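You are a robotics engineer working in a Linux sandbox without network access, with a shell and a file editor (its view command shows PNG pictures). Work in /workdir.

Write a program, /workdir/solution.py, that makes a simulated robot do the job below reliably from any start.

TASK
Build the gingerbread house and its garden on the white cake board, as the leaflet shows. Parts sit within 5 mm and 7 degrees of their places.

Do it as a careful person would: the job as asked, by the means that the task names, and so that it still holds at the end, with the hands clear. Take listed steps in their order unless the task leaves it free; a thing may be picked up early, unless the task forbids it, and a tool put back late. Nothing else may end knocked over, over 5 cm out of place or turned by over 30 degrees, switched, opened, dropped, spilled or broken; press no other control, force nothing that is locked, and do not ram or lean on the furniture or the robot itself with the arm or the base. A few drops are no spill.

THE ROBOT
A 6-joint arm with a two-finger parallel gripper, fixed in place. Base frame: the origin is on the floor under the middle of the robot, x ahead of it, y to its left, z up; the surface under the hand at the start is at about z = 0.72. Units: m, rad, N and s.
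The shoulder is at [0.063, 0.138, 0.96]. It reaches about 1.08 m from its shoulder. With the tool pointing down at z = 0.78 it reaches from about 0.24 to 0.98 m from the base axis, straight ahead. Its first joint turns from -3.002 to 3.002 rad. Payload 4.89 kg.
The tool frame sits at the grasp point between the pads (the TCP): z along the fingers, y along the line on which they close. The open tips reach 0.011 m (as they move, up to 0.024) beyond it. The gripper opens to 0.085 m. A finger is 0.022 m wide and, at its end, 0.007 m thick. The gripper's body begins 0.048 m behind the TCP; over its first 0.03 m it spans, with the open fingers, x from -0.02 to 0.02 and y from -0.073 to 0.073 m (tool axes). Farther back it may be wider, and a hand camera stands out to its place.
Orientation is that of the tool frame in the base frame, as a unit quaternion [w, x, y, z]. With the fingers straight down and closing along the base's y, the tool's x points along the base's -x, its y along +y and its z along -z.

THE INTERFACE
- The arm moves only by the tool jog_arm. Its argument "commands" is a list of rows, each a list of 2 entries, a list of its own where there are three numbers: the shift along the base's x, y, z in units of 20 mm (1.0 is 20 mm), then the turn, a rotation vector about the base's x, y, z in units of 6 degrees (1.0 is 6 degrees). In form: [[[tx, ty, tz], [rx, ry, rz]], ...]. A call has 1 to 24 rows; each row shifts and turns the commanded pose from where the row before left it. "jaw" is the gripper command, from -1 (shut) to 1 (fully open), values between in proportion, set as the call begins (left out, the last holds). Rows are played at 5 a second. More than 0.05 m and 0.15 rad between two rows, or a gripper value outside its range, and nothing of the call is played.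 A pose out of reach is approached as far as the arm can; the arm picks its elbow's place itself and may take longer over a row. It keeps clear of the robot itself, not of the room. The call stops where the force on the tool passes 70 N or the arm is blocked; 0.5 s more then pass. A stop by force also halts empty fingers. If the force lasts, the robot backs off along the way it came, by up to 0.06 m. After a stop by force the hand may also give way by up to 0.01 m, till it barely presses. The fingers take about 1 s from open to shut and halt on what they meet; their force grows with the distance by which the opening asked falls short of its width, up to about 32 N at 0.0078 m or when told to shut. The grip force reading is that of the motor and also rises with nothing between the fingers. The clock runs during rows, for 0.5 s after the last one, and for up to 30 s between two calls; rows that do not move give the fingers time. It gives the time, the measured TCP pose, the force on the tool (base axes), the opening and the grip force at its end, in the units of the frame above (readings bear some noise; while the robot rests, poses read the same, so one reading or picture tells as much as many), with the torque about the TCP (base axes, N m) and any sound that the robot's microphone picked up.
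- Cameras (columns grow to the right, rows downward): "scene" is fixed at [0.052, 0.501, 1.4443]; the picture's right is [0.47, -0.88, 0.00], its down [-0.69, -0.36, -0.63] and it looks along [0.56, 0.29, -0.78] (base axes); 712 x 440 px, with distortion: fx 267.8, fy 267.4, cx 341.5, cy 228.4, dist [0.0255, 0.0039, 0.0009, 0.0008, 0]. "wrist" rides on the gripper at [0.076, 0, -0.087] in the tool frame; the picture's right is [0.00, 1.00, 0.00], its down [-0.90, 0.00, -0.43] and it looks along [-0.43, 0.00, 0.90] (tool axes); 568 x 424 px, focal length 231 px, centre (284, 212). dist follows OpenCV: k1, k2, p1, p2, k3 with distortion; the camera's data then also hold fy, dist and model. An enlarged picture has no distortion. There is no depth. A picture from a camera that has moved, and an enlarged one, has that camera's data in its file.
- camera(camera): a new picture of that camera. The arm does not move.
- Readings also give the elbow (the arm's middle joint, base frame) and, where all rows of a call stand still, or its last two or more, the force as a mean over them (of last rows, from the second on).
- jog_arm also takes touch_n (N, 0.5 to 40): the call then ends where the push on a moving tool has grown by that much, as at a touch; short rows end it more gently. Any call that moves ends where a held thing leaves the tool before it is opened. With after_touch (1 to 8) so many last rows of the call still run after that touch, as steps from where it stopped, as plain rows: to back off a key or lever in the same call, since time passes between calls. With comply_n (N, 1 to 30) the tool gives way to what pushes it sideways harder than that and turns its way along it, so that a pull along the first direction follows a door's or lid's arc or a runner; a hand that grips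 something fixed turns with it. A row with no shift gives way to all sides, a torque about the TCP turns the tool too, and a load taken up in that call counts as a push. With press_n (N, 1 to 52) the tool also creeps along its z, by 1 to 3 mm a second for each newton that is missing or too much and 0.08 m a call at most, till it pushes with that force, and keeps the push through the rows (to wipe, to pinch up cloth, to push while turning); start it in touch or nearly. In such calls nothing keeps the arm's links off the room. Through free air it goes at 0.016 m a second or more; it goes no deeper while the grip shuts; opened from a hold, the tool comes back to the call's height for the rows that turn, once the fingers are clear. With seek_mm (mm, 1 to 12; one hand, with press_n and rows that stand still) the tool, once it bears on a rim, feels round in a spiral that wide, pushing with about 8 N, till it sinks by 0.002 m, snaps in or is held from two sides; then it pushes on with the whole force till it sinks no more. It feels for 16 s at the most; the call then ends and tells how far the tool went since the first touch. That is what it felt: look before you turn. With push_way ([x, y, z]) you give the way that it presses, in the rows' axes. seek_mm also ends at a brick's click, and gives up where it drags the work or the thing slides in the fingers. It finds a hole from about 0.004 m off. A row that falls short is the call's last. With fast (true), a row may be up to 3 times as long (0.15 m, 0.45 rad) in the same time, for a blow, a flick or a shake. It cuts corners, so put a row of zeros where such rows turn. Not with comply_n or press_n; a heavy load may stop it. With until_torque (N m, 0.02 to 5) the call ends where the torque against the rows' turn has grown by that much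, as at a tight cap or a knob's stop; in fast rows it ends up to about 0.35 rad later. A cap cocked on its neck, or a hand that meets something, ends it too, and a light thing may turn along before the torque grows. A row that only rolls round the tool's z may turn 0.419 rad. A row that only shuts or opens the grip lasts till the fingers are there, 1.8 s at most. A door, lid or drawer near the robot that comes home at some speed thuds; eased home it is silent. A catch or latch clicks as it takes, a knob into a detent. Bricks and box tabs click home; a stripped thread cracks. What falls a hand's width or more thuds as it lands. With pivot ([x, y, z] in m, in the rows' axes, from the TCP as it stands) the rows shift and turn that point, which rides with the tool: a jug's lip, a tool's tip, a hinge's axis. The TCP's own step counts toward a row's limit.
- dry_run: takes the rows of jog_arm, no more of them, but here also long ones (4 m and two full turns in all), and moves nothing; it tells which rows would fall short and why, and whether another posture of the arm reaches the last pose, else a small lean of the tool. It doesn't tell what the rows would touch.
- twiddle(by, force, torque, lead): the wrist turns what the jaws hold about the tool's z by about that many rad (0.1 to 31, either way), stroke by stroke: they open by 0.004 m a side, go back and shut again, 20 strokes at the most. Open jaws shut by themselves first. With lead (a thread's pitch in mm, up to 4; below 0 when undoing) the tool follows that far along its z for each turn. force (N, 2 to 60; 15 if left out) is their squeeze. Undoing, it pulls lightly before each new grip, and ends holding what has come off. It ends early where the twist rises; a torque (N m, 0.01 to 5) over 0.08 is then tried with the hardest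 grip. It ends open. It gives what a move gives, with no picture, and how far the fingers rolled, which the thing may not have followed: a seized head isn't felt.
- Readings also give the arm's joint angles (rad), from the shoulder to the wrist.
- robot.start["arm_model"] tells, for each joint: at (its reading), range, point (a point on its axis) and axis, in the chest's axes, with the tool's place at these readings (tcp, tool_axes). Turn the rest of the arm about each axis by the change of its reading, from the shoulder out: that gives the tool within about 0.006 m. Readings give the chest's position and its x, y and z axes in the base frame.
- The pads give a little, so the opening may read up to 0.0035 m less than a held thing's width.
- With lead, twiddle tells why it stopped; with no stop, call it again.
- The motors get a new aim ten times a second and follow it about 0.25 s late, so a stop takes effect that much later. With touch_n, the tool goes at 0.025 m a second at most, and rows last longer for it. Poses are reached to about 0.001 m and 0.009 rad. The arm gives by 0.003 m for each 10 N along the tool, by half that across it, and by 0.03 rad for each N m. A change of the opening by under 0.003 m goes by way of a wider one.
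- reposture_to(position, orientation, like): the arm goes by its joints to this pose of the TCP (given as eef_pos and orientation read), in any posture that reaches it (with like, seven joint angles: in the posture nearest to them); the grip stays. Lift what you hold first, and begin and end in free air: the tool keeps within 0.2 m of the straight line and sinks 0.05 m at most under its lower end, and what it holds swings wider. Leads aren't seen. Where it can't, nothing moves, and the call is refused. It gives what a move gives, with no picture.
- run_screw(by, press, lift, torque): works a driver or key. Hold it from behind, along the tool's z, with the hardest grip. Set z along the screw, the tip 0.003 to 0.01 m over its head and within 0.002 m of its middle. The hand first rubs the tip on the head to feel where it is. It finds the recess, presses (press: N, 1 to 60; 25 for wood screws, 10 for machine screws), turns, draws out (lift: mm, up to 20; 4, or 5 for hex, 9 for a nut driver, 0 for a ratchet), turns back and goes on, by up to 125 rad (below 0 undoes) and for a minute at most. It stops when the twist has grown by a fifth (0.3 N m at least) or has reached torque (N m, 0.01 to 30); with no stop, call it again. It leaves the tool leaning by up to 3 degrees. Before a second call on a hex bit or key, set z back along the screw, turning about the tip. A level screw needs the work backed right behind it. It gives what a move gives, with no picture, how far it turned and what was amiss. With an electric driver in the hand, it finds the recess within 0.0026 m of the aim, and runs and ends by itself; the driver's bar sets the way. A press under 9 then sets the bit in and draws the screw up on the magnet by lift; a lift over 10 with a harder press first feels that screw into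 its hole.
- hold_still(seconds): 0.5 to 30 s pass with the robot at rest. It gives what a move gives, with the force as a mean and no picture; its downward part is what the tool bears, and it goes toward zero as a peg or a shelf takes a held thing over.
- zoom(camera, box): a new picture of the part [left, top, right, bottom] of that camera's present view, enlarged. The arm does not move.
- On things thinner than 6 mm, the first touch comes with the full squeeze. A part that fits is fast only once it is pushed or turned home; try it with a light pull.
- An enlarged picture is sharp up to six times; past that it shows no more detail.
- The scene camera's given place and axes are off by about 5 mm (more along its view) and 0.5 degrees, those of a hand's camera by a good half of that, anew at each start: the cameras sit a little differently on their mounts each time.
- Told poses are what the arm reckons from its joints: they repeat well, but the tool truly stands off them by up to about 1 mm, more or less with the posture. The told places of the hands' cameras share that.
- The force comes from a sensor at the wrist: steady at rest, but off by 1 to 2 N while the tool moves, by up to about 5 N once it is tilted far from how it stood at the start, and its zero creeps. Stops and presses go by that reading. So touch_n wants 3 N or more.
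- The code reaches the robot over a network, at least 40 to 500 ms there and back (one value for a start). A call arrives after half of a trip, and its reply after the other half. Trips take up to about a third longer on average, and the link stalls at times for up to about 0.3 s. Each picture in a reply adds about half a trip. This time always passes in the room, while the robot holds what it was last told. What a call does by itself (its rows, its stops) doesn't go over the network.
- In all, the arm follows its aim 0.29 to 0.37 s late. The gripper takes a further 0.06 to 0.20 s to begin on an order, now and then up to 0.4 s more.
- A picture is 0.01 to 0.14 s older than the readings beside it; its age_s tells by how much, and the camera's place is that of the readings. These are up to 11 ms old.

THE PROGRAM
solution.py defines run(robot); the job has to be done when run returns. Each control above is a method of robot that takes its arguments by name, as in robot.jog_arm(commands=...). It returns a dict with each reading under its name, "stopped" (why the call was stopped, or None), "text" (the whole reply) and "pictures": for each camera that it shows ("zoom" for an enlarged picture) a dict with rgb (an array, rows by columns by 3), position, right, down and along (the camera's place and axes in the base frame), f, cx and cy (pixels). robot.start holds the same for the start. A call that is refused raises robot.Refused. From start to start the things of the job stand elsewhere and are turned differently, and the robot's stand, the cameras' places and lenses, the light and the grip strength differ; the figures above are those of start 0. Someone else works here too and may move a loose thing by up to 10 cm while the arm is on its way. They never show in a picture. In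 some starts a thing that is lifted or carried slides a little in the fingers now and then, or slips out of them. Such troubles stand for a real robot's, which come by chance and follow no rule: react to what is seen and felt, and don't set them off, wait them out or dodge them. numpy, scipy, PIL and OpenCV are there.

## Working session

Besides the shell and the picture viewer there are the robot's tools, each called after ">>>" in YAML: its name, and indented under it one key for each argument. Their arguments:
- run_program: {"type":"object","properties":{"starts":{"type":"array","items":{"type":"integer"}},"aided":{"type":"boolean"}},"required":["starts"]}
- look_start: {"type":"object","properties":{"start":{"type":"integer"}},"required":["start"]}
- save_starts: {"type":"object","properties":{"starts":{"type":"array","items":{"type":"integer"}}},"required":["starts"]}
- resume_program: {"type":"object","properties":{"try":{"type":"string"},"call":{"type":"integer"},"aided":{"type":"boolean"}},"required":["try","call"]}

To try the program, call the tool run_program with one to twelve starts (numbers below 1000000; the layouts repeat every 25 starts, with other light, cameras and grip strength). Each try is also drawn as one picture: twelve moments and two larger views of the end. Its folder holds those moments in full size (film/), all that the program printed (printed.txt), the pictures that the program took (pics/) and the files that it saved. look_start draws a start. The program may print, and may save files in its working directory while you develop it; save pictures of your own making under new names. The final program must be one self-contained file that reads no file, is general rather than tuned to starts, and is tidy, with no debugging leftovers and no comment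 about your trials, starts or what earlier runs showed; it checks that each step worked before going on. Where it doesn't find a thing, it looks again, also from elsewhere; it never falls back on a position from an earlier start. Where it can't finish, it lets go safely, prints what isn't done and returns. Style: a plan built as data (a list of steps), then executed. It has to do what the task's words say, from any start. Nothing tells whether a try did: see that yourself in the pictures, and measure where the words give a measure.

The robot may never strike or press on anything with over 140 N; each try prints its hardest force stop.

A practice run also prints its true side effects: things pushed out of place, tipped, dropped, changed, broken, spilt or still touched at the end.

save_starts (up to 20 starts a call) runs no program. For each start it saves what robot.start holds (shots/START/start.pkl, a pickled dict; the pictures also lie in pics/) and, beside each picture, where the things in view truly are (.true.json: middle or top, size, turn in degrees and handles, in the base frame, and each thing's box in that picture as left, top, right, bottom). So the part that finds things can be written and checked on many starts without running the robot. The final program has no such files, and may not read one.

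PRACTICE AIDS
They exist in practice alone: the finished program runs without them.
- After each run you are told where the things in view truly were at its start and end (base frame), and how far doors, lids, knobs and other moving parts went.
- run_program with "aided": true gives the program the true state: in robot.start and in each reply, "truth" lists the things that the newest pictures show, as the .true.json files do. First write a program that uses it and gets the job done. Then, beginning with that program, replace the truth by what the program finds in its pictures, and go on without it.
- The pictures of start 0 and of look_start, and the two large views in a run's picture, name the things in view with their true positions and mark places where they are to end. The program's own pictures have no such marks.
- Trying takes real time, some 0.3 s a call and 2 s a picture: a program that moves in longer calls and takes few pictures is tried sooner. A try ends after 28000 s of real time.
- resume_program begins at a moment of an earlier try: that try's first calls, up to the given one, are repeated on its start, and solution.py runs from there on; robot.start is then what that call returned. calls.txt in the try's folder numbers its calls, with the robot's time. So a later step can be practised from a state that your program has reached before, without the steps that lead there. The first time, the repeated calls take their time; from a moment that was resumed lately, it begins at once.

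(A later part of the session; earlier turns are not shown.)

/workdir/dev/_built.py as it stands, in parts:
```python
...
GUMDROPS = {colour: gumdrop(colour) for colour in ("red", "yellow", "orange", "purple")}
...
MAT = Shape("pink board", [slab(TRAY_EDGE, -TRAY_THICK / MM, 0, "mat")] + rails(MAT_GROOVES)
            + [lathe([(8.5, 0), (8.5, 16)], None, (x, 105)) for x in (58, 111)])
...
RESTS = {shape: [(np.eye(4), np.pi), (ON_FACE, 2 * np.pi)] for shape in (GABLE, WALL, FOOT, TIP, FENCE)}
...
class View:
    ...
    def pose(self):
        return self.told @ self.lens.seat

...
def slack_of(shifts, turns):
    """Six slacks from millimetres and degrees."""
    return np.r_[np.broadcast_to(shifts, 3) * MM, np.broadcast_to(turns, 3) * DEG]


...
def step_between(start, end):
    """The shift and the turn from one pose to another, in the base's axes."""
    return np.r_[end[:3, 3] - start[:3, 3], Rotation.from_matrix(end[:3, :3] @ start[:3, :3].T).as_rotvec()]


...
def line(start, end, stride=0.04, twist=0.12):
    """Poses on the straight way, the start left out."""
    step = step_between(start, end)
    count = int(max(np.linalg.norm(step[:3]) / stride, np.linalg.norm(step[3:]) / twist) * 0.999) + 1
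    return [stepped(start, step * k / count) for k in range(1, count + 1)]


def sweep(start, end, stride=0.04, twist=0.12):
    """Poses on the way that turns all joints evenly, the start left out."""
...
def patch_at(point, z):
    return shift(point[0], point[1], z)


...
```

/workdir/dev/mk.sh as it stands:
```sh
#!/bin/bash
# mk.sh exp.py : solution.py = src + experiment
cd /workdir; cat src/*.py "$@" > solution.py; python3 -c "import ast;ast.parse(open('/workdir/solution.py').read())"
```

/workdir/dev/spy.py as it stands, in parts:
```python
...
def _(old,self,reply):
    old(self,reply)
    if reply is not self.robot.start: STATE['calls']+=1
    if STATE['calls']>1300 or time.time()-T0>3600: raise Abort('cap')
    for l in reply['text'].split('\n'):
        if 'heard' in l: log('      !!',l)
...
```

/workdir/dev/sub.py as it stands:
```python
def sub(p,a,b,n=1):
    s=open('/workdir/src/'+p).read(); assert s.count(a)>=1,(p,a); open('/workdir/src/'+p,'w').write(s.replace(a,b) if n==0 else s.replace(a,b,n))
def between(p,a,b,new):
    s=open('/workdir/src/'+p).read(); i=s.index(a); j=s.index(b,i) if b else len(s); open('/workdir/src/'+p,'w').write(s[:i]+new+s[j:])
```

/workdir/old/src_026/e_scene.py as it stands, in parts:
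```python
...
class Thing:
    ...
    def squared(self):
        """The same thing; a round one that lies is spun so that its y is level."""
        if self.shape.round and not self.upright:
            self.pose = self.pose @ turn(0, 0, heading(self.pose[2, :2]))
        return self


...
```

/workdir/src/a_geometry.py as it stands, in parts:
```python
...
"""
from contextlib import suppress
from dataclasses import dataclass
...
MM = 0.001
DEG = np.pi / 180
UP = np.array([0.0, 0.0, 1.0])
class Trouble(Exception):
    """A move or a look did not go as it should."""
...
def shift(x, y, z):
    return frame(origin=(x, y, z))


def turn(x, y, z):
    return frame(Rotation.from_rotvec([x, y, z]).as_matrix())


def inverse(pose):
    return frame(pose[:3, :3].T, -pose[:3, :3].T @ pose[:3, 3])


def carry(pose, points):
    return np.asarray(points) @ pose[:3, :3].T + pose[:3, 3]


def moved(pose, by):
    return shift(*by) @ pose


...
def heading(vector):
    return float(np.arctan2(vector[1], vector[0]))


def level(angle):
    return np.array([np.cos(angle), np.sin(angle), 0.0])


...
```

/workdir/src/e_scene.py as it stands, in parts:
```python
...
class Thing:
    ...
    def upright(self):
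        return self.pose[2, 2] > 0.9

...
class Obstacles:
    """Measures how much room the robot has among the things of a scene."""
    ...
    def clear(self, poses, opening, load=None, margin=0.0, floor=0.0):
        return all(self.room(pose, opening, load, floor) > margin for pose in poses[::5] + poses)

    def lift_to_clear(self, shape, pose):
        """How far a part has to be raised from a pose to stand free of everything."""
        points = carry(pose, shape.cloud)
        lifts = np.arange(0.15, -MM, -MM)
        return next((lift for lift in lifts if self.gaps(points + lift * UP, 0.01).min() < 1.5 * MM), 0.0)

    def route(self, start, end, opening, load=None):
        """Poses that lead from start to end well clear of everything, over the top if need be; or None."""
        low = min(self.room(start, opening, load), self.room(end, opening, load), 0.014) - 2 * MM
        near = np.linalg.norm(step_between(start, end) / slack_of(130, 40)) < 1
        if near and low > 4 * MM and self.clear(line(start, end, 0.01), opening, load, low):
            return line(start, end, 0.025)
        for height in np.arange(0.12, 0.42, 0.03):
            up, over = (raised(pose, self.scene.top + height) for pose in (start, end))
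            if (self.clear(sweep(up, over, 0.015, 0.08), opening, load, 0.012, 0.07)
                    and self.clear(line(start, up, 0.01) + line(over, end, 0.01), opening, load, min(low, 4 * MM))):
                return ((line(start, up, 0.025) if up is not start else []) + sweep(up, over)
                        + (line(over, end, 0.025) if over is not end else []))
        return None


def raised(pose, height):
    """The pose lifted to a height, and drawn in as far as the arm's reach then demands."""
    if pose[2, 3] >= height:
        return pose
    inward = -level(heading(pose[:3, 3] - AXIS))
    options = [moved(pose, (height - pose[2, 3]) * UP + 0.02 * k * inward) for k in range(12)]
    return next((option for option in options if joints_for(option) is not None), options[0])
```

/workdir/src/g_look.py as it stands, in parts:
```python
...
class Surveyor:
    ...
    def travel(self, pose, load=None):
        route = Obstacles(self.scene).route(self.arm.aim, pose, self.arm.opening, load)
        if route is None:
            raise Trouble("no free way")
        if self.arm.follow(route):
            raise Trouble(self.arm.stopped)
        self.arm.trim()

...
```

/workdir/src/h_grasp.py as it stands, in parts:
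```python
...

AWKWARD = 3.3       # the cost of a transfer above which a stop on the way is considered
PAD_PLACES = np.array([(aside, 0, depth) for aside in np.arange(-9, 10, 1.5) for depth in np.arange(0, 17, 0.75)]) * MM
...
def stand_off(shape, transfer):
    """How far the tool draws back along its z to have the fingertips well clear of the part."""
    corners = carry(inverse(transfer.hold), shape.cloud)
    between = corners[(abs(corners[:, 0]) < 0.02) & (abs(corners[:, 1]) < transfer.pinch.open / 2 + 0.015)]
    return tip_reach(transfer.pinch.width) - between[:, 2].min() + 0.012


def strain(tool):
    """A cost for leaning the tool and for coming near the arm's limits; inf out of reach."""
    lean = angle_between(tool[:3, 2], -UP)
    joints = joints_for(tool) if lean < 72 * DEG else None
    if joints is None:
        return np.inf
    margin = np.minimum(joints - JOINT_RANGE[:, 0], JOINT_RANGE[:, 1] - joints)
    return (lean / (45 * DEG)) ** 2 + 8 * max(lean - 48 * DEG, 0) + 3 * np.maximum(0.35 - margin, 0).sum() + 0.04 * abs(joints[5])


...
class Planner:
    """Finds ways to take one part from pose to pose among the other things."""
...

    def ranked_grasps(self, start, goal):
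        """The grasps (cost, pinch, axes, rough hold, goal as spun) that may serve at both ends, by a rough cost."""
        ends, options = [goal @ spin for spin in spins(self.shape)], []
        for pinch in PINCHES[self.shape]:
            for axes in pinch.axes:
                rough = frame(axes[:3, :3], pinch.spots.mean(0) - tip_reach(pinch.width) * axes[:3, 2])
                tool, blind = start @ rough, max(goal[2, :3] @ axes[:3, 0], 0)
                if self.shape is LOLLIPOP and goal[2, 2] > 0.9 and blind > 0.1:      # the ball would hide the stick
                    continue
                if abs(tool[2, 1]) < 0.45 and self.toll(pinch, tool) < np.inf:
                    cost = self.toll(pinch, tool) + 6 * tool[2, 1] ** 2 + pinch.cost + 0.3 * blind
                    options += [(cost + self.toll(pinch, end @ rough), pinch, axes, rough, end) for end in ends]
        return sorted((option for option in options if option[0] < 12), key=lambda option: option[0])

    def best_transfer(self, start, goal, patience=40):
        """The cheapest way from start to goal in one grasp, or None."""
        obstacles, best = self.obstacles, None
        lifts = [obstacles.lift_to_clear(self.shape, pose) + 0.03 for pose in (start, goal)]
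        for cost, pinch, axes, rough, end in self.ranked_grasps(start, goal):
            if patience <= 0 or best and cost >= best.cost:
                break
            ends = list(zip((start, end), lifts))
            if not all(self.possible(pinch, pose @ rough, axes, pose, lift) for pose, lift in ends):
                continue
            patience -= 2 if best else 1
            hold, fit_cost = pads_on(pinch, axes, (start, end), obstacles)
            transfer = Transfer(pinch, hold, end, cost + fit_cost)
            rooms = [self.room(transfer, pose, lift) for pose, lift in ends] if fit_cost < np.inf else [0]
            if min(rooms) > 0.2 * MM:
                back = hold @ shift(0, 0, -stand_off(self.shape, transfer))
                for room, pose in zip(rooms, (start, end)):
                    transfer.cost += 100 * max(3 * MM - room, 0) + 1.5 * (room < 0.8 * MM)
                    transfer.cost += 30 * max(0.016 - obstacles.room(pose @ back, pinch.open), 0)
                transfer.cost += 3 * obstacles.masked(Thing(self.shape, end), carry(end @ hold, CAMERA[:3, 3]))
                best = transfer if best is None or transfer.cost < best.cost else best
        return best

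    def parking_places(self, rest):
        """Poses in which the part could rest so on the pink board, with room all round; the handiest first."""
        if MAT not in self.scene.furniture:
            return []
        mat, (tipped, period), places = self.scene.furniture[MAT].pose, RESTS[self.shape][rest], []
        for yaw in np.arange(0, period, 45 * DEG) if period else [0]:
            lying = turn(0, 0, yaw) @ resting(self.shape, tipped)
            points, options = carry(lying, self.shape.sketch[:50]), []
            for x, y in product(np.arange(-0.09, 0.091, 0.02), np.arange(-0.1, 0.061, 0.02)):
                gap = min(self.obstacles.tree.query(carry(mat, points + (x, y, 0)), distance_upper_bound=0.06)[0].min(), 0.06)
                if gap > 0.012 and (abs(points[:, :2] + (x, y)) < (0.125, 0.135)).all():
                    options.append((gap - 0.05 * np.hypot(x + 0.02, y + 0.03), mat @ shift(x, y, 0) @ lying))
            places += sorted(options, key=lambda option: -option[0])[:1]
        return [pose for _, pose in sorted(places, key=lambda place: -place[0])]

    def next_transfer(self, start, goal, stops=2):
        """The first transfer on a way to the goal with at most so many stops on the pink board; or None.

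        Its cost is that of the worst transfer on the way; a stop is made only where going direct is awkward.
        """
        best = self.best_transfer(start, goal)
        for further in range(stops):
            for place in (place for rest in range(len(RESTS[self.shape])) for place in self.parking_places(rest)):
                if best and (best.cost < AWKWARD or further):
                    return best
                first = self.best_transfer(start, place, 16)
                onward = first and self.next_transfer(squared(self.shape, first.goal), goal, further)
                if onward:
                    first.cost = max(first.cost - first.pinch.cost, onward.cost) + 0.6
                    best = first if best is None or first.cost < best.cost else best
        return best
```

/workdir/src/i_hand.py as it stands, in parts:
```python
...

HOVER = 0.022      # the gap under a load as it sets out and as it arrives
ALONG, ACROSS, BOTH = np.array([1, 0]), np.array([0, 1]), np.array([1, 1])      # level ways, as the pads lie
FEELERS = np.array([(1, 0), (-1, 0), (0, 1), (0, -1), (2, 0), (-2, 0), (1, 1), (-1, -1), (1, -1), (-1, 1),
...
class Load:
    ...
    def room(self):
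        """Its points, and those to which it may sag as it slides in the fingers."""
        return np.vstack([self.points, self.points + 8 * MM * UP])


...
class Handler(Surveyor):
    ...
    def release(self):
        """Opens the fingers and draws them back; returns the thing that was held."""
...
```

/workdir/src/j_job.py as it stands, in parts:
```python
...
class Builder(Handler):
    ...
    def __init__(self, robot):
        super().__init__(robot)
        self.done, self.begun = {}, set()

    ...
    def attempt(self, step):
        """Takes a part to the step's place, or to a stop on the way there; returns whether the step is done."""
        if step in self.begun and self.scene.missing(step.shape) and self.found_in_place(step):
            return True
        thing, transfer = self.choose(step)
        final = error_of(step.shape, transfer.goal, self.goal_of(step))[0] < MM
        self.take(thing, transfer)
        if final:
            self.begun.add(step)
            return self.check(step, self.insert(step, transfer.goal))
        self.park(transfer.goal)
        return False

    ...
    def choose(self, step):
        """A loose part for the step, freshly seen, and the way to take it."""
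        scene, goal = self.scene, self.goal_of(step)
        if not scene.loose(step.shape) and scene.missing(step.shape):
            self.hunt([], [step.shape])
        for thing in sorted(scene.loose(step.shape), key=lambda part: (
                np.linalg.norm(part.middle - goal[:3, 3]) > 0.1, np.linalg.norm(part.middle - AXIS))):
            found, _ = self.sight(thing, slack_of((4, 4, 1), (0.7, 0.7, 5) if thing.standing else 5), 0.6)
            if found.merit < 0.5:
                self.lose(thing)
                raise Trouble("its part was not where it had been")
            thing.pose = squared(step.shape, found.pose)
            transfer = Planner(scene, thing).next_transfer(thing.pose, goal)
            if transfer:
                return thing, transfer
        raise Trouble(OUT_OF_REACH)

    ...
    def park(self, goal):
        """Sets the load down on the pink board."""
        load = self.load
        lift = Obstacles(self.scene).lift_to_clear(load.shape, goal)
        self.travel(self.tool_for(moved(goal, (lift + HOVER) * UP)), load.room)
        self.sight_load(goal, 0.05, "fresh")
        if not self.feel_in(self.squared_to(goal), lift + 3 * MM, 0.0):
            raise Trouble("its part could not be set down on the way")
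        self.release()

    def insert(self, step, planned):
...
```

```bash
cd /workdir/dev; python3 - <<'E'
from sub import *
between('e_scene.py','    def route(self, start, end','def raised(','''    def climb(self, pose, height, opening, load, margin):
        """A pose at that height with a free, straight way to this one: right above it, else a little aside; or None."""
        margin, slant = min(self.room(pose, opening, load) - 2 * MM, margin), max(height - pose[2, 3], 0) / 4
        asides = [slant * level(heading(-pose[:3, 2]) + k * 45 * DEG) for k in (0, 1, -1, 2, -2, 3, -3, 4) if slant]
        tops = (raised(moved(pose, by), height) for by in [np.zeros(3)] + asides)
        return next((top for top in tops if self.clear(line(pose, top, 0.01), opening, load, margin)), None)

    def route(self, start, end, opening, load=None, margin=4 * MM):
        """Poses that lead from start to end well clear of everything, over the top if need be; or None."""
        low = min(self.room(start, opening, load), self.room(end, opening, load), 0.014) - 2 * MM
        near = np.linalg.norm(step_between(start, end) / slack_of(130, 40)) < 1
        if near and low > 4 * MM and self.clear(line(start, end, 0.01), opening, load, low):
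            return line(start, end, 0.025)
        for height in self.scene.top + np.arange(0.12, 0.42, 0.03):
            up, over = (self.climb(pose, height, opening, load, margin) for pose in (start, end))
            if up is None or over is None:
                return None
            if self.clear(sweep(up, over, 0.015, 0.08), opening, load, 3 * margin, 0.07):
                return line(start, up, 0.025) + sweep(up, over) + line(over, end, 0.025)
        return None


''')
sub('g_look.py','''        route = Obstacles(self.scene).route(self.arm.aim, pose, self.arm.opening, load)
''','''        obstacles, way = Obstacles(self.scene), (self.arm.aim, pose, self.arm.opening, load)
        route = obstacles.route(*way) or obstacles.route(*way, 2 * MM)
''')
sub('i_hand.py','''HOVER = 0.022      # the gap under a load as it sets out and as it arrives
''','')
sub('i_hand.py','''        """Its points, and those to which it may sag as it slides in the fingers."""
        return np.vstack([self.points, self.points + 8 * MM * UP])''','''        return with_sag(self.points)''')
sub('h_grasp.py','''AWKWARD = 3.3       # the cost''','''HOVER = 0.022       # the gap under a load as it sets out and as it arrives
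AWKWARD = 3.3       # the cost''')
sub('h_grasp.py','''def strain(tool):''','''def with_sag(points):
    """A load's points in the tool's frame, and those to which they may come as it slides in the fingers."""
    return np.vstack([points, points + 8 * MM * UP])


def stances(shape):
    """The ways in which a part may be left at a stop. A gumdrop may be left leaning, which is easier to reach."""
    return RESTS[shape][:1] + [(turn(0, 22 * DEG, 0), 2 * np.pi)] * (shape in GUMDROPS.values()) + RESTS[shape][1:]


def settled(shape, pose):
    """The pose that a part comes to when it is let go at a stop: a gumdrop that leans rocks upright."""
    if shape in GUMDROPS.values() and pose[2, 2] > 0.8:
        return patch_at(pose[:3, 3], carry(pose, shape.corners)[:, 2].min())
    return squared(shape, pose)


def strain(tool):''')
sub('h_grasp.py','''    def ranked_grasps(self, start, goal):''','''    def passable(self, transfer, start, lifts):
        """Whether there are routes for the hand to come and to leave, and to carry the part."""
        pinch, tools = transfer.pinch, [pose @ transfer.hold for pose in (start, transfer.goal)]
        back = shift(0, 0, -stand_off(self.shape, transfer))
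        load = with_sag(carry(inverse(transfer.hold), self.shape.sketch))
        return (self.obstacles.route(*(moved(tool, lift * UP) for tool, lift in zip(tools, lifts)), pinch.width, load)
                and self.obstacles.route(*(tool @ back for tool in tools), pinch.open))

    def ranked_grasps(self, start, goal):''')
sub('h_grasp.py','lift_to_clear(self.shape, pose) + 0.03','lift_to_clear(self.shape, pose) + HOVER')
sub('h_grasp.py','''                best = transfer if best is None or transfer.cost < best.cost else best
        return best

    def parking''','''                if (best is None or transfer.cost < best.cost) and self.passable(transfer, start, lifts):
                    best = transfer
        return best

    def parking''')
sub('h_grasp.py','''    def parking_places(self, rest):''','''    def parking_places(self, tipped, period):''')
sub('h_grasp.py','''        mat, (tipped, period), places = self.scene.furniture[MAT].pose, RESTS[self.shape][rest], []''','''        mat, places = self.scene.furniture[MAT].pose, []''')
sub('h_grasp.py','''(place for rest in range(len(RESTS[self.shape])) for place in self.parking_places(rest))''','''(place for stance in stances(self.shape) for place in self.parking_places(*stance))''')
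sub('h_grasp.py','self.next_transfer(squared(self.shape, first.goal)','self.next_transfer(settled(self.shape, first.goal)')
sub('j_job.py','''            raise Trouble("its part could not be set down on the way")
        self.release()''','''            raise Trouble("its part could not be set down on the way")
        thing = self.release()
        thing.pose = settled(thing.shape, thing.pose)''')
sub('j_job.py','self.done, self.begun = {}, set()','self.done, self.begun, self.stops = {}, set(), Counter()')
sub('j_job.py','''        self.park(transfer.goal)
''','''        self.stops[step] += 1
        self.park(transfer.goal)
''')
sub('j_job.py','''            transfer = Planner(scene, thing).next_transfer(thing.pose, goal)
''','''            planner = Planner(scene, thing)
            direct = self.stops[step] >= 2 and planner.best_transfer(thing.pose, goal)
            transfer = direct or planner.next_transfer(thing.pose, goal)
''')
sub('a_geometry.py','from contextlib','from collections import Counter\nfrom contextlib')
E
python3 t40.py 609:407 609:492 603:391 619:438| cut -c1-200 | grep -v '^    0.'; cat t13.py
```

```text
609:407 red gumdrop 35.1s at ([530.43, 69.39, 718.7], [-2.55, 1.15, -45.25]) goal [455.91, 412.47, 731.96] board yaw 130.79
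  cost 3.62  lean 23>20 joints [-0.07  0.55  1.94  2.11  1.7  -0.3 ] [ 0.62  0.66  1.67  2.    1.69 -0.33]
  come True carry True rooms 0.01591544984246207 0.009231805438476499
609:492 yellow gumdrop 4.7s at ([816.56, 404.49, 718.55], [-3.71, -0.6, -44.85]) goal [427.03, 445.39, 732.23] board yaw 130.86
  cost 3.17  lean 17>20 joints [ 0.33  1.03  1.16  2.47  1.54 -0.2 ] [0.72 0.67 1.67 2.03 1.74 2.65]
  come True carry True rooms 0.009484067466502304 0.006987591355243081
603:391 red gumdrop 19.5s at ([842.69, 212.69, 728.39], [180.0, -87.89, -44.23]) goal [487.35, 510.24, 732.55] board yaw -44.89
  cost 3.65 PARK lean 2>0 joints [0.08 1.03 1.03 2.04 1.54 0.85] [0.25 0.76 1.55 2.32 1.57 1.03]
  come True carry True rooms 0.011296834858195458 0.01499999994128165
619:438 red gumdrop 6.6s at ([572.85, 128.06, 737.29], [0.0, -89.34, -43.69]) goal [406.55, 400.26, 732.55] board yaw -130.13
  cost 2.71 PARK lean 49>18 joints [ 0.34  0.8   2.24  3.53  2.31 -2.24] [0.14 0.52 2.21 2.93 1.82 0.9 ]
  come True carry True rooms 0.017743695998580278 0.015491107588341824
from lib import *
import pickle,sys
NAMES={s.name:s for s in list(KIT)+[BOARD,RACK,MAT,LEAFLET]}
def load(s):
    things,wall,top=pickle.load(open(f'/workdir/dev/scene{s}.pkl','rb'))
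    sc=Scene(); sc.top=top; sc.wall=wall; sc.clutter=0
    for n,p in things:
        sh=NAMES[n]
        if sh in KIT: sc.parts.append(Thing(sh,squared(sh,p)))
        else: sc.furniture[sh]=Thing(sh,p)
    return sc
if __name__=='__main__':
  for s in sys.argv[1:]:
    sc=load(s); print('== start',s,'board',show(sc.board))
    for step in PLAN:
        t0=time.time(); goal=sc.board@(next(s for s in PLAN if s.name==step.over).place if step.over else np.eye(4))@step.place
        loose=sorted(sc.loose(step.shape),key=lambda p:np.linalg.norm(p.middle-AXIS))
        if not loose: print(step.name,'missing'); sc.parts.append(Thing(step.shape,goal,'placed')); continue
        th=loose[0]; txt=''
        for hop in range(3):
            th.pose=squared(th.shape,th.pose); tr=Planner(sc,th).next_transfer(th.pose,goal)
            if not tr: txt+=' NONE r=%.2f up=%.2f'%(np.linalg.norm(th.middle[:2]),th.pose[2,2]); break
            a,b=th.pose@tr.hold,tr.goal@tr.hold
            txt+=' | r %.2f lean %2.0f>%2.0f cost %.2f tx.z %.2f'%(np.linalg.norm(th.middle[:2]),angle_between(a[:3,2],-UP)/DEG,angle_between(b[:3,2],-UP)/DEG,tr.cost,b[2,0])
            th.pose=tr.goal
            if error_of(th.shape,th.pose,goal)[0]<MM: break
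        th.pose=goal; th.state='placed'
        if time.time()-t0>4 or txt.count('|')!=1 or tr.cost>2.5: print('%-16s %4.1fs'%(step.name,time.time()-t0),txt)
```

```bash
cd /workdir/dev; python3 - <<'E'
from sub import *
sub('h_grasp.py','''        best = self.best_transfer(start, goal)
        for further in range(stops):
            for place in (place for stance in stances(self.shape) for place in self.parking_places(*stance)):''','''        best, ways = self.best_transfer(start, goal), stances(self.shape)[:1 if start[2, 2] > 0.9 else None]
        for further in range(stops):
            for place in (place for stance in ways for place in self.parking_places(*stance)):''')
E
sed -i 's/time.time()-T0>3600/time.time()-T0>6000/' spy.py; sed -i 's/th.pose=tr.goal$/th.pose=settled(th.shape,tr.goal)/' t13.py; ls scene*.pkl; (time python3 t13.py $(ls scene*.pkl | sed 's/scene//;s/.pkl//' | head -4)) 2>&1 | cut -c1-170; ./mk.sh dev/spy.py
```

```text
scene34.pkl
scene37.pkl
scene39.pkl
scene42.pkl
scene43.pkl
scene44.pkl
scene45.pkl
scene47.pkl
== start 34 board ([404.15, 396.22, 738.31], [-0.08, -0.05, 130.49])
right lollipop    5.1s  | r 0.60 lean  2>22 cost 3.10 tx.z 0.37 | r 0.61 lean 42>40 cost 1.83 tx.z -0.64
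red gumdrop       5.6s  | r 0.54 lean 20>20 cost 3.33 tx.z 0.34
yellow gumdrop    5.4s  | r 0.91 lean 20>20 cost 3.59 tx.z 0.34
== start 37 board ([452.53, 439.61, 737.93], [-0.02, -0.05, 27.4])
right wall missing
left lollipop     3.9s  | r 0.58 lean 15> 8 cost 2.42 tx.z 0.14 | r 0.66 lean 42>40 cost 1.82 tx.z -0.64
== start 39 board ([470.65, 470.9, 737.93], [-0.08, 0.06, -41.12])
right wall missing
chimney           1.8s  | r 1.07 lean 30>30 cost 1.79 tx.z -0.50 | r 0.61 lean  0> 0 cost 0.15 tx.z 0.00
== start 42 board ([433.34, 436.99, 737.51], [0.15, -0.04, -139.79])
right lollipop    3.1s  | r 0.70 lean  0> 8 cost 2.45 tx.z -0.14 | r 0.66 lean 42>40 cost 1.85 tx.z -0.64

real	1m49.522s
user	1m49.607s
sys	0m0.081s
```

>>> run_program:
  starts: [628,633,634,644,647,630,631,632,635,636]

```text
start 628: the program ran to its end; ended at 1259 s after 634 calls; force stops 0; side effects: none; picture: runs/031_start628/film.png
truly, at the start (base frame, m): slotted cake board middle [0.537, 0.53, 0.729], turned -45.0 degrees; gingerbread gable middle [0.317, 0.79, 0.781], turned -48.0 degrees; gingerbread wall middle [0.252, 0.75, 0.759], turned -48.0 degrees; gingerbread roof middle [0.602, 0.281, 0.738], turned 25.0 degrees; gingerbread fence middle [0.207, 0.703, 0.751], turned -48.0 degrees; tree biscuit foot middle [0.41, 0.686, 0.762], turned -48.0 degrees; tree biscuit tip middle [0.742, 0.445, 0.766], turned -45.0 degrees; pink lollipop middle [0.729, 0.235, 0.736], turned 48.0 degrees; gingerbread gable middle [0.373, 0.84, 0.781], turned -48.0 degrees; gingerbread wall middle [0.332, 0.66, 0.759], turned -48.0 degrees; gingerbread roof middle [1.052, 0.345, 0.729], turned 27.0 degrees; gingerbread fence middle [0.28, 0.621, 0.751], turned -48.0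 degrees; tree biscuit foot middle [0.466, 0.736, 0.762], turned -48.0 degrees; tree biscuit tip middle [0.8, 0.387, 0.766], turned -45.0 degrees; pink lollipop middle [0.829, 0.444, 0.731], turned 118.0 degrees; gingerbread chimney middle [0.912, 0.137, 0.741], turned -61.0 degrees
truly, at the end (base frame, m): slotted cake board middle [0.537, 0.53, 0.729], turned -45.0 degrees; gingerbread gable middle [0.593, 0.585, 0.777], turned 135.0 degrees; gingerbread wall middle [0.595, 0.522, 0.755], turned 45.0 degrees; gingerbread roof middle [0.537, 0.58, 0.813], turned 135.0 degrees; gingerbread fence middle [0.532, 0.405, 0.747], turned 135.0 degrees; tree biscuit foot middle [0.441, 0.584, 0.759], turned -45.0 degrees; tree biscuit tip middle [0.441, 0.584, 0.776], turned 45.0 degrees; pink lollipop middle [0.513, 0.664, 0.761], turned 150.0 degrees; gingerbread gable middle [0.531, 0.523, 0.778], turned 135.0 degrees; gingerbread wall middle [0.529, 0.588, 0.755], turned -135.0 degrees; gingerbread roof middle [0.587, 0.53, 0.813], turned -45.0 degrees; gingerbread fence middle [0.412, 0.525, 0.747], turned 135.0 degrees; tree biscuit foot middle [0.591, 0.434, 0.759], turned 135.0 degrees; tree biscuit tip middle [0.591, 0.434, 0.776], turned 45.0 degrees; pink lollipop middle [0.669, 0.507, 0.761], turned 145.0 degrees; gingerbread chimney middle [0.562, 0.555, 0.848], turned -45.0 degrees
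Not done: red gumdrop (no part for it can be found and reached).

start 633: the program ran to its end; ended at 1523 s after 780 calls; force stops 0; side effects: none; picture: runs/031_start633/film.png
truly, at the start (base frame, m): slotted cake board middle [0.508, 0.597, 0.729], turned -47.0 degrees; gingerbread gable middle [0.265, 0.835, 0.781], turned -44.0 degrees; gingerbread wall middle [0.204, 0.79, 0.759], turned -44.0 degrees; gingerbread roof middle [0.61, 0.368, 0.738], turned 138.0 degrees; gingerbread fence middle [0.162, 0.739, 0.751], turned -44.0 degrees; tree biscuit foot middle [0.366, 0.738, 0.762], turned -44.0 degrees; tree biscuit tip middle [0.707, 0.481, 0.766], turned -45.0 degrees; pink lollipop middle [0.919, 0.4, 0.727], turned -55.0 degrees; gingerbread gable middle [0.317, 0.889, 0.781], turned -44.0 degrees; gingerbread wall middle [0.29, 0.707, 0.759], turned -44.0 degrees; gingerbread roof middle [0.758, 0.304, 0.738], turned 63.0 degrees; gingerbread fence middle [0.242, 0.663, 0.751], turned -44.0 degrees; tree biscuit foot middle [0.418, 0.792, 0.762], turned -44.0 degrees; tree biscuit tip middle [0.765, 0.423, 0.766], turned -45.0 degrees; pink lollipop middle [0.863, 0.26, 0.727], turned 40.0 degrees; gingerbread chimney middle [0.859, 0.427, 0.731], turned -42.0 degrees
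truly, at the end (base frame, m): slotted cake board middle [0.508, 0.597, 0.729], turned -47.0 degrees; gingerbread gable middle [0.566, 0.65, 0.777], turned 133.0 degrees; gingerbread wall middle [0.566, 0.586, 0.755], turned 43.0 degrees; gingerbread roof middle [0.51, 0.647, 0.813], turned -47.0 degrees; gingerbread fence middle [0.498, 0.473, 0.747], turned 133.0 degrees; tree biscuit foot middle [0.414, 0.655, 0.759], turned -47.0 degrees; tree biscuit tip middle [0.414, 0.655, 0.776], turned 43.0 degrees; pink lollipop middle [0.642, 0.567, 0.761], turned 122.0 degrees; gingerbread gable middle [0.503, 0.592, 0.777], turned -47.0 degrees; gingerbread wall middle [0.502, 0.655, 0.755], turned -137.0 degrees; gingerbread roof middle [0.559, 0.596, 0.813], turned -47.0 degrees; gingerbread fence middle [0.383, 0.597, 0.747], turned -47.0 degrees; tree biscuit foot middle [0.559, 0.499, 0.759], turned 133.0 degrees; tree biscuit tip middle [0.558, 0.5, 0.776], turned 43.0 degrees; pink lollipop middle [0.488, 0.728, 0.761], turned 124.0 degrees; gingerbread chimney middle [0.533, 0.619, 0.848], turned -47.0 degrees
Not done: red gumdrop (no part for it can be found and reached).
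Not done: purple gumdrop (no part for it can be found and reached).

start 634: the program ran to its end; ended at 1170 s after 622 calls; force stops 0; side effects: none; picture: runs/031_start634/film.png
truly, at the start (base frame, m): slotted cake board middle [0.405, 0.396, 0.729], turned 131.0 degrees; gingerbread gable middle [0.19, 0.691, 0.781], turned -42.0 degrees; gingerbread wall middle [0.13, 0.644, 0.759], turned -42.0 degrees; gingerbread roof middle [0.915, 0.241, 0.729], turned 152.0 degrees; gingerbread fence middle [0.089, 0.593, 0.751], turned -42.0 degrees; tree biscuit foot middle [0.293, 0.596, 0.762], turned -42.0 degrees; tree biscuit tip middle [0.636, 0.339, 0.766], turned -45.0 degrees; pink lollipop middle [0.589, 0.003, 0.731], turned 154.0 degrees; gingerbread gable middle [0.241, 0.746, 0.781], turned -42.0 degrees; gingerbread wall middle [0.218, 0.563, 0.759], turned -42.0 degrees; gingerbread roof middle [0.645, 0.147, 0.738], turned 60.0 degrees; gingerbread fence middle [0.171, 0.519, 0.751], turned -42.0 degrees; tree biscuit foot middle [0.344, 0.651, 0.762], turned -42.0 degrees; tree biscuit tip middle [0.694, 0.281, 0.766], turned -45.0 degrees; pink lollipop middle [0.53, 0.194, 0.736], turned 28.0 degrees; gingerbread chimney middle [0.503, 0.144, 0.75], turned 116.0 degrees
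truly, at the end (base frame, m): slotted cake board middle [0.405, 0.396, 0.729], turned 131.0 degrees; gingerbread gable middle [0.346, 0.345, 0.777], turned 131.0 degrees; gingerbread wall middle [0.347, 0.409, 0.755], turned -139.0 degrees; gingerbread roof middle [0.356, 0.4, 0.813], turned -49.0 degrees; gingerbread fence middle [0.419, 0.52, 0.747], turned -49.0 degrees; tree biscuit foot middle [0.497, 0.336, 0.759], turned 131.0 degrees; tree biscuit tip middle [0.497, 0.336, 0.776], turned 41.0 degrees; pink lollipop middle [0.276, 0.432, 0.761], turned 80.0 degrees; gingerbread gable middle [0.411, 0.401, 0.777], turned 131.0 degrees; gingerbread roof middle [0.401, 0.346, 0.813], turned -49.0 degrees; gingerbread fence middle [0.53, 0.392, 0.747], turned 131.0 degrees; tree biscuit foot middle [0.358, 0.496, 0.759], turned -49.0 degrees; tree biscuit tip middle [0.358, 0.496, 0.776], turned 41.0 degrees; gingerbread chimney middle [0.379, 0.373, 0.848], turned 131.0 degrees; yellow gumdrop middle [0.429, 0.446, 0.743], turned -16.0 degrees; orange gumdrop middle [0.486, 0.437, 0.743], turned -146.0 degrees
The house and its garden are built.

start 644: the program ran to its end; ended at 1417 s after 630 calls; force stops 0; side effects: none; picture: runs/031_start644/film.png
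truly, at the start (base frame, m): slotted cake board middle [0.43, 0.351, 0.729], turned -130.0 degrees; gingerbread gable middle [0.208, 0.613, 0.781], turned -44.0 degrees; gingerbread wall middle [0.146, 0.569, 0.759], turned -44.0 degrees; gingerbread roof middle [0.549, 0.18, 0.738], turned -32.0 degrees; gingerbread fence middle [0.104, 0.519, 0.751], turned -44.0 degrees; tree biscuit foot middle [0.308, 0.516, 0.762], turned -44.0 degrees; tree biscuit tip middle [0.636, 0.269, 0.766], turned -45.0 degrees; pink lollipop middle [0.808, 0.177, 0.732], turned -69.0 degrees; gingerbread gable middle [0.26, 0.667, 0.781], turned -44.0 degrees; gingerbread wall middle [0.232, 0.485, 0.759], turned -44.0 degrees; gingerbread roof middle [0.742, 0.064, 0.738], turned -137.0 degrees; gingerbread fence middle [0.183, 0.442, 0.751], turned -44.0 degrees; tree biscuit foot middle [0.36, 0.569, 0.762], turned -44.0 degrees; tree biscuit tip middle [0.694, 0.211, 0.766], turned -45.0 degrees; pink lollipop middle [0.585, 0.078, 0.736], turned -112.0 degrees; gingerbread chimney middle [0.723, 0.271, 0.741], turned -92.0 degrees
truly, at the end (base frame, m): slotted cake board middle [0.43, 0.351, 0.729], turned -130.0 degrees; gingerbread gable middle [0.49, 0.3, 0.777], turned -130.0 degrees; gingerbread wall middle [0.427, 0.293, 0.755], turned -40.0 degrees; gingerbread roof middle [0.48, 0.355, 0.813], turned 50.0 degrees; gingerbread fence middle [0.305, 0.345, 0.747], turned -130.0 degrees; tree biscuit foot middle [0.476, 0.451, 0.759], turned -130.0 degrees; tree biscuit tip middle [0.476, 0.452, 0.776], turned -40.0 degrees; pink lollipop middle [0.416, 0.217, 0.761], turned -135.0 degrees; gingerbread gable middle [0.424, 0.356, 0.777], turned -130.0 degrees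; gingerbread roof middle [0.434, 0.301, 0.813], turned 50.0 degrees; gingerbread fence middle [0.415, 0.475, 0.747], turned -130.0 degrees; tree biscuit foot middle [0.339, 0.289, 0.759], turned -130.0 degrees; tree biscuit tip middle [0.339, 0.29, 0.776], turned -40.0 degrees; pink lollipop middle [0.562, 0.387, 0.761], turned 65.0 degrees; gingerbread chimney middle [0.457, 0.329, 0.848], turned -130.0 degrees; red gumdrop middle [0.407, 0.401, 0.743], turned -85.0 degrees
The house and its garden are built.

start 647: the program ran to its end; ended at 1037 s after 537 calls; force stops 0; side effects: none; picture: runs/031_start647/film.png
truly, at the start (base frame, m): slotted cake board middle [0.414, 0.419, 0.729], turned 26.0 degrees; gingerbread gable middle [0.193, 0.677, 0.781], turned -45.0 degrees; gingerbread wall middle [0.131, 0.633, 0.759], turned -45.0 degrees; gingerbread roof middle [0.837, 0.283, 0.729], turned -160.0 degrees; gingerbread fence middle [0.088, 0.583, 0.751], turned -45.0 degrees; tree biscuit foot middle [0.292, 0.578, 0.762], turned -45.0 degrees; tree biscuit tip middle [0.636, 0.339, 0.766], turned -45.0 degrees; pink lollipop middle [0.477, 0.205, 0.735], turned 16.0 degrees; gingerbread gable middle [0.246, 0.73, 0.781], turned -45.0 degrees; gingerbread wall middle [0.216, 0.548, 0.759], turned -45.0 degrees; gingerbread roof middle [0.665, 0.155, 0.738], turned -45.0 degrees; gingerbread fence middle [0.166, 0.506, 0.751], turned -45.0 degrees; tree biscuit foot middle [0.345, 0.631, 0.762], turned -45.0 degrees; tree biscuit tip middle [0.694, 0.281, 0.766], turned -45.0 degrees; pink lollipop middle [0.642, 0.402, 0.727], turned -71.0 degrees; gingerbread chimney middle [0.539, 0.223, 0.75], turned 1.0 degrees
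truly, at the end (base frame, m): slotted cake board middle [0.414, 0.419, 0.729], turned 26.0 degrees; gingerbread gable middle [0.378, 0.49, 0.778], turned -154.0 degrees; gingerbread roof middle [0.43, 0.465, 0.813], turned -153.0 degrees; gingerbread fence middle [0.531, 0.374, 0.747], turned -154.0 degrees; tree biscuit foot middle [0.333, 0.344, 0.759], turned -154.0 degrees; tree biscuit tip middle [0.333, 0.345, 0.776], turned 117.0 degrees; pink lollipop middle [0.283, 0.437, 0.761], turned 75.0 degrees; gingerbread gable middle [0.418, 0.411, 0.777], turned -153.0 degrees; gingerbread roof middle [0.367, 0.433, 0.813], turned 27.0 degrees; gingerbread fence middle [0.379, 0.298, 0.747], turned -153.0 degrees; tree biscuit foot middle [0.523, 0.439, 0.759], turned -154.0 degrees; tree biscuit tip middle [0.523, 0.439, 0.776], turned 116.0 degrees; pink lollipop middle [0.48, 0.536, 0.761], turned -108.0 degrees; gingerbread chimney middle [0.399, 0.45, 0.848], turned 27.0 degrees; red gumdrop middle [0.417, 0.364, 0.743], turned 120.0 degrees; yellow gumdrop middle [0.456, 0.384, 0.743], turned -156.0 degrees
The house and its garden are built.

start 630: the program ran to its end; ended at 1277 s after 641 calls; force stops 0; side effects: none; picture: runs/031_start630/film.png
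truly, at the start (base frame, m): slotted cake board middle [0.46, 0.392, 0.729], turned -47.0 degrees; gingerbread gable middle [0.225, 0.648, 0.781], turned -47.0 degrees; gingerbread wall middle [0.161, 0.606, 0.759], turned -47.0 degrees; gingerbread roof middle [0.654, 0.166, 0.738], turned -36.0 degrees; gingerbread fence middle [0.117, 0.558, 0.751], turned -47.0 degrees; tree biscuit foot middle [0.32, 0.545, 0.762], turned -47.0 degrees; tree biscuit tip middle [0.655, 0.307, 0.766], turned -45.0 degrees; pink lollipop middle [0.512, 0.167, 0.736], turned -83.0 degrees; gingerbread gable middle [0.279, 0.699, 0.781], turned -47.0 degrees; gingerbread wall middle [0.243, 0.518, 0.759], turned -47.0 degrees; gingerbread roof middle [0.926, 0.101, 0.729], turned 123.0 degrees; gingerbread fence middle [0.192, 0.478, 0.751], turned -47.0 degrees; tree biscuit foot middle [0.375, 0.596, 0.762], turned -47.0 degrees; tree biscuit tip middle [0.713, 0.249, 0.766], turned -45.0 degrees; pink lollipop middle [0.688, 0.077, 0.736], turned 70.0 degrees; gingerbread chimney middle [0.4, 0.213, 0.741], turned 102.0 degrees
truly, at the end (base frame, m): slotted cake board middle [0.46, 0.392, 0.729], turned -47.0 degrees; gingerbread gable middle [0.518, 0.446, 0.777], turned 133.0 degrees; gingerbread wall middle [0.518, 0.382, 0.755], turned 43.0 degrees; gingerbread roof middle [0.462, 0.442, 0.813], turned 133.0 degrees; gingerbread fence middle [0.452, 0.267, 0.747], turned 133.0 degrees; tree biscuit foot middle [0.366, 0.449, 0.759], turned 133.0 degrees; tree biscuit tip middle [0.366, 0.448, 0.776], turned 43.0 degrees; pink lollipop middle [0.437, 0.525, 0.761], turned 144.0 degrees; gingerbread gable middle [0.455, 0.386, 0.777], turned 133.0 degrees; gingerbread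 wall middle [0.454, 0.45, 0.755], turned -137.0 degrees; gingerbread roof middle [0.51, 0.39, 0.813], turned 133.0 degrees; gingerbread fence middle [0.335, 0.391, 0.747], turned 133.0 degrees; tree biscuit foot middle [0.512, 0.294, 0.759], turned 133.0 degrees; tree biscuit tip middle [0.512, 0.294, 0.776], turned 44.0 degrees; pink lollipop middle [0.591, 0.362, 0.761], turned 144.0 degrees; gingerbread chimney middle [0.486, 0.416, 0.848], turned 133.0 degrees
Not done: red gumdrop (no part for it can be found and reached).

start 631: the program ran to its end; ended at 1098 s after 600 calls; force stops 0; side effects: none; picture: runs/031_start631/film.png
truly, at the start (base frame, m): slotted cake board middle [0.564, 0.401, 0.729], turned -45.0 degrees; gingerbread gable middle [0.307, 0.657, 0.781], turned -44.0 degrees; gingerbread wall middle [0.245, 0.613, 0.759], turned -44.0 degrees; gingerbread roof middle [1.029, 0.28, 0.729], turned -170.0 degrees; gingerbread fence middle [0.204, 0.563, 0.751], turned -44.0 degrees; tree biscuit foot middle [0.407, 0.56, 0.762], turned -44.0 degrees; tree biscuit tip middle [0.742, 0.304, 0.766], turned -45.0 degrees; pink lollipop middle [0.841, 0.098, 0.734], turned -132.0 degrees; gingerbread gable middle [0.359, 0.711, 0.781], turned -44.0 degrees; gingerbread wall middle [0.331, 0.529, 0.759], turned -44.0 degrees; gingerbread roof middle [0.712, 0.108, 0.738], turned 1.0 degrees; gingerbread fence middle [0.283, 0.486, 0.751], turned -44.0 degrees; tree biscuit foot middle [0.46, 0.614, 0.762], turned -44.0 degrees; tree biscuit tip middle [0.8, 0.246, 0.766], turned -45.0 degrees; pink lollipop middle [0.788, 0.028, 0.732], turned 154.0 degrees; gingerbread chimney middle [0.788, -0.101, 0.741], turned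 -139.0 degrees
truly, at the end (base frame, m): slotted cake board middle [0.564, 0.401, 0.729], turned -45.0 degrees; gingerbread gable middle [0.619, 0.456, 0.777], turned 135.0 degrees; gingerbread roof middle [0.613, 0.4, 0.813], turned 135.0 degrees; gingerbread fence middle [0.558, 0.276, 0.747], turned 135.0 degrees; tree biscuit foot middle [0.467, 0.455, 0.759], turned 135.0 degrees; tree biscuit tip middle [0.467, 0.456, 0.776], turned 45.0 degrees; pink lollipop middle [0.695, 0.375, 0.761], turned 137.0 degrees; gingerbread gable middle [0.558, 0.396, 0.777], turned 135.0 degrees; gingerbread roof middle [0.563, 0.451, 0.813], turned 135.0 degrees; gingerbread fence middle [0.438, 0.397, 0.747], turned 135.0 degrees; tree biscuit foot middle [0.617, 0.305, 0.759], turned 135.0 degrees; tree biscuit tip middle [0.616, 0.305, 0.776], turned 44.0 degrees; pink lollipop middle [0.538, 0.533, 0.761], turned 144.0 degrees; gingerbread chimney middle [0.588, 0.426, 0.848], turned 135.0 degrees; red gumdrop middle [0.513, 0.382, 0.743], turned -85.0 degrees; yellow gumdrop middle [0.543, 0.35, 0.743], turned -152.0 degrees
The house and its garden are built.

start 632: the program ran to its end; ended at 927 s after 474 calls; force stops 0; side effects: none; picture: runs/031_start632/film.png
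truly, at the start (base frame, m): slotted cake board middle [0.421, 0.562, 0.729], turned -44.0 degrees; gingerbread gable middle [0.193, 0.818, 0.781], turned -45.0 degrees; gingerbread wall middle [0.131, 0.774, 0.759], turned -45.0 degrees; gingerbread roof middle [0.655, 0.207, 0.738], turned -53.0 degrees; gingerbread fence middle [0.088, 0.725, 0.751], turned -45.0 degrees; tree biscuit foot middle [0.292, 0.719, 0.762], turned -45.0 degrees; tree biscuit tip middle [0.636, 0.481, 0.766], turned -45.0 degrees; pink lollipop middle [0.63, 0.085, 0.727], turned -163.0 degrees; gingerbread gable middle [0.246, 0.871, 0.781], turned -45.0 degrees; gingerbread wall middle [0.216, 0.689, 0.759], turned -45.0 degrees; gingerbread roof middle [0.888, 0.471, 0.729], turned 136.0 degrees; gingerbread fence middle [0.166, 0.647, 0.751], turned -45.0 degrees; tree biscuit foot middle [0.345, 0.772, 0.762], turned -45.0 degrees; tree biscuit tip middle [0.694, 0.423, 0.766], turned -45.0 degrees; pink lollipop middle [0.582, 0.483, 0.732], turned -28.0 degrees; gingerbread chimney middle [0.67, 0.359, 0.75], turned 85.0 degrees
truly, at the end (base frame, m): slotted cake board middle [0.421, 0.562, 0.729], turned -44.0 degrees; gingerbread gable middle [0.475, 0.619, 0.777], turned 136.0 degrees; gingerbread roof middle [0.419, 0.611, 0.813], turned -44.0 degrees; gingerbread fence middle [0.088, 0.725, 0.751], turned -45.0 degrees; tree biscuit foot middle [0.324, 0.614, 0.759], turned -44.0 degrees; tree biscuit tip middle [0.324, 0.614, 0.776], turned 46.0 degrees; pink lollipop middle [0.393, 0.696, 0.761], turned 127.0 degrees; gingerbread gable middle [0.416, 0.556, 0.777], turned 136.0 degrees; gingerbread roof middle [0.471, 0.563, 0.813], turned 136.0 degrees; gingerbread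 fence middle [0.165, 0.647, 0.751], turned -45.0 degrees; tree biscuit foot middle [0.477, 0.467, 0.759], turned 136.0 degrees; tree biscuit tip middle [0.477, 0.468, 0.776], turned 46.0 degrees; pink lollipop middle [0.552, 0.538, 0.761], turned 146.0 degrees; gingerbread chimney middle [0.445, 0.587, 0.848], turned -44.0 degrees; red gumdrop middle [0.401, 0.362, 0.73], turned 48.0 degrees; yellow gumdrop middle [0.409, 0.336, 0.73], turned 161.0 degrees
ABORT orange gumdrop: no part for it can be found and reached

start 635: the program ran to its end; ended at 1289 s after 609 calls; force stops 0; side effects: none; picture: runs/031_start635/film.png
truly, at the start (base frame, m): slotted cake board middle [0.452, 0.358, 0.729], turned -46.0 degrees; gingerbread gable middle [0.233, 0.634, 0.781], turned -48.0 degrees; gingerbread wall middle [0.168, 0.594, 0.759], turned -48.0 degrees; gingerbread roof middle [0.738, 0.112, 0.738], turned -99.0 degrees; gingerbread fence middle [0.123, 0.547, 0.751], turned -48.0 degrees; tree biscuit foot middle [0.326, 0.53, 0.762], turned -48.0 degrees; tree biscuit tip middle [0.672, 0.304, 0.766], turned -45.0 degrees; pink lollipop middle [0.526, 0.085, 0.732], turned 105.0 degrees; gingerbread gable middle [0.289, 0.684, 0.781], turned -48.0 degrees; gingerbread wall middle [0.248, 0.504, 0.759], turned -48.0 degrees; gingerbread roof middle [0.716, -0.058, 0.729], turned 44.0 degrees; gingerbread fence middle [0.196, 0.465, 0.751], turned -48.0 degrees; tree biscuit foot middle [0.382, 0.58, 0.762], turned -48.0 degrees; tree biscuit tip middle [0.73, 0.246, 0.766], turned -45.0 degrees; pink lollipop middle [0.871, 0.201, 0.727], turned 161.0 degrees; gingerbread chimney middle [0.808, 0.034, 0.741], turned 74.0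 degrees
truly, at the end (base frame, m): slotted cake board middle [0.452, 0.358, 0.729], turned -46.0 degrees; gingerbread gable middle [0.508, 0.412, 0.777], turned 134.0 degrees; gingerbread wall middle [0.509, 0.348, 0.755], turned 44.0 degrees; gingerbread roof middle [0.503, 0.358, 0.813], turned 134.0 degrees; gingerbread fence middle [0.444, 0.233, 0.747], turned 134.0 degrees; tree biscuit foot middle [0.357, 0.414, 0.759], turned 134.0 degrees; tree biscuit tip middle [0.357, 0.414, 0.776], turned 44.0 degrees; pink lollipop middle [0.428, 0.491, 0.761], turned 119.0 degrees; gingerbread gable middle [0.446, 0.352, 0.777], turned 134.0 degrees; gingerbread roof middle [0.452, 0.407, 0.813], turned 134.0 degrees; gingerbread fence middle [0.327, 0.356, 0.747], turned 134.0 degrees; tree biscuit foot middle [0.503, 0.261, 0.759], turned 134.0 degrees; tree biscuit tip middle [0.503, 0.26, 0.776], turned 44.0 degrees; pink lollipop middle [0.585, 0.33, 0.761], turned 175.0 degrees; gingerbread chimney middle [0.477, 0.382, 0.848], turned -46.0 degrees; red gumdrop middle [0.4, 0.339, 0.743], turned 71.0 degrees
The house and its garden are built.

start 636: the program ran to its end; ended at 1400 s after 686 calls; force stops 0; side effects: none; picture: runs/031_start636/film.png
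truly, at the start (base frame, m): slotted cake board middle [0.538, 0.541, 0.729], turned -40.0 degrees; gingerbread gable middle [0.293, 0.793, 0.781], turned -46.0 degrees; gingerbread wall middle [0.23, 0.75, 0.759], turned -46.0 degrees; gingerbread roof middle [0.611, 0.28, 0.738], turned -109.0 degrees; gingerbread fence middle [0.187, 0.701, 0.751], turned -46.0 degrees; tree biscuit foot middle [0.391, 0.693, 0.762], turned -46.0 degrees; tree biscuit tip middle [0.733, 0.451, 0.766], turned -43.0 degrees; pink lollipop middle [0.926, 0.328, 0.727], turned -169.0 degrees; gingerbread gable middle [0.347, 0.845, 0.781], turned -46.0 degrees; gingerbread wall middle [0.314, 0.664, 0.759], turned -46.0 degrees; gingerbread roof middle [0.839, 0.122, 0.729], turned -119.0 degrees; gingerbread fence middle [0.264, 0.622, 0.751], turned -46.0 degrees; tree biscuit foot middle [0.445, 0.745, 0.762], turned -46.0 degrees; tree biscuit tip middle [0.792, 0.395, 0.766], turned -43.0 degrees; pink lollipop middle [0.706, 0.143, 0.732], turned 5.0 degrees; gingerbread chimney middle [0.988, 0.306, 0.741], turned 60.0 degrees
truly, at the end (base frame, m): slotted cake board middle [0.538, 0.541, 0.729], turned -40.0 degrees; gingerbread gable middle [0.588, 0.601, 0.777], turned 140.0 degrees; gingerbread wall middle [0.596, 0.538, 0.755], turned 50.0 degrees; gingerbread roof middle [0.534, 0.591, 0.813], turned -40.0 degrees; gingerbread fence middle [0.544, 0.416, 0.747], turned 140.0 degrees; tree biscuit foot middle [0.437, 0.586, 0.759], turned 140.0 degrees; tree biscuit tip middle [0.437, 0.586, 0.776], turned 50.0 degrees; pink lollipop middle [0.672, 0.526, 0.761], turned 167.0 degrees; gingerbread gable middle [0.533, 0.535, 0.777], turned 140.0 degrees; gingerbread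 wall middle [0.524, 0.598, 0.755], turned -130.0 degrees; gingerbread roof middle [0.588, 0.545, 0.813], turned 140.0 degrees; gingerbread fence middle [0.413, 0.525, 0.747], turned 140.0 degrees; tree biscuit foot middle [0.599, 0.45, 0.759], turned 140.0 degrees; tree biscuit tip middle [0.6, 0.45, 0.776], turned 50.0 degrees; pink lollipop middle [0.5, 0.67, 0.761], turned -175.0 degrees; gingerbread chimney middle [0.561, 0.568, 0.848], turned 140.0 degrees
The house and its garden are built.
```

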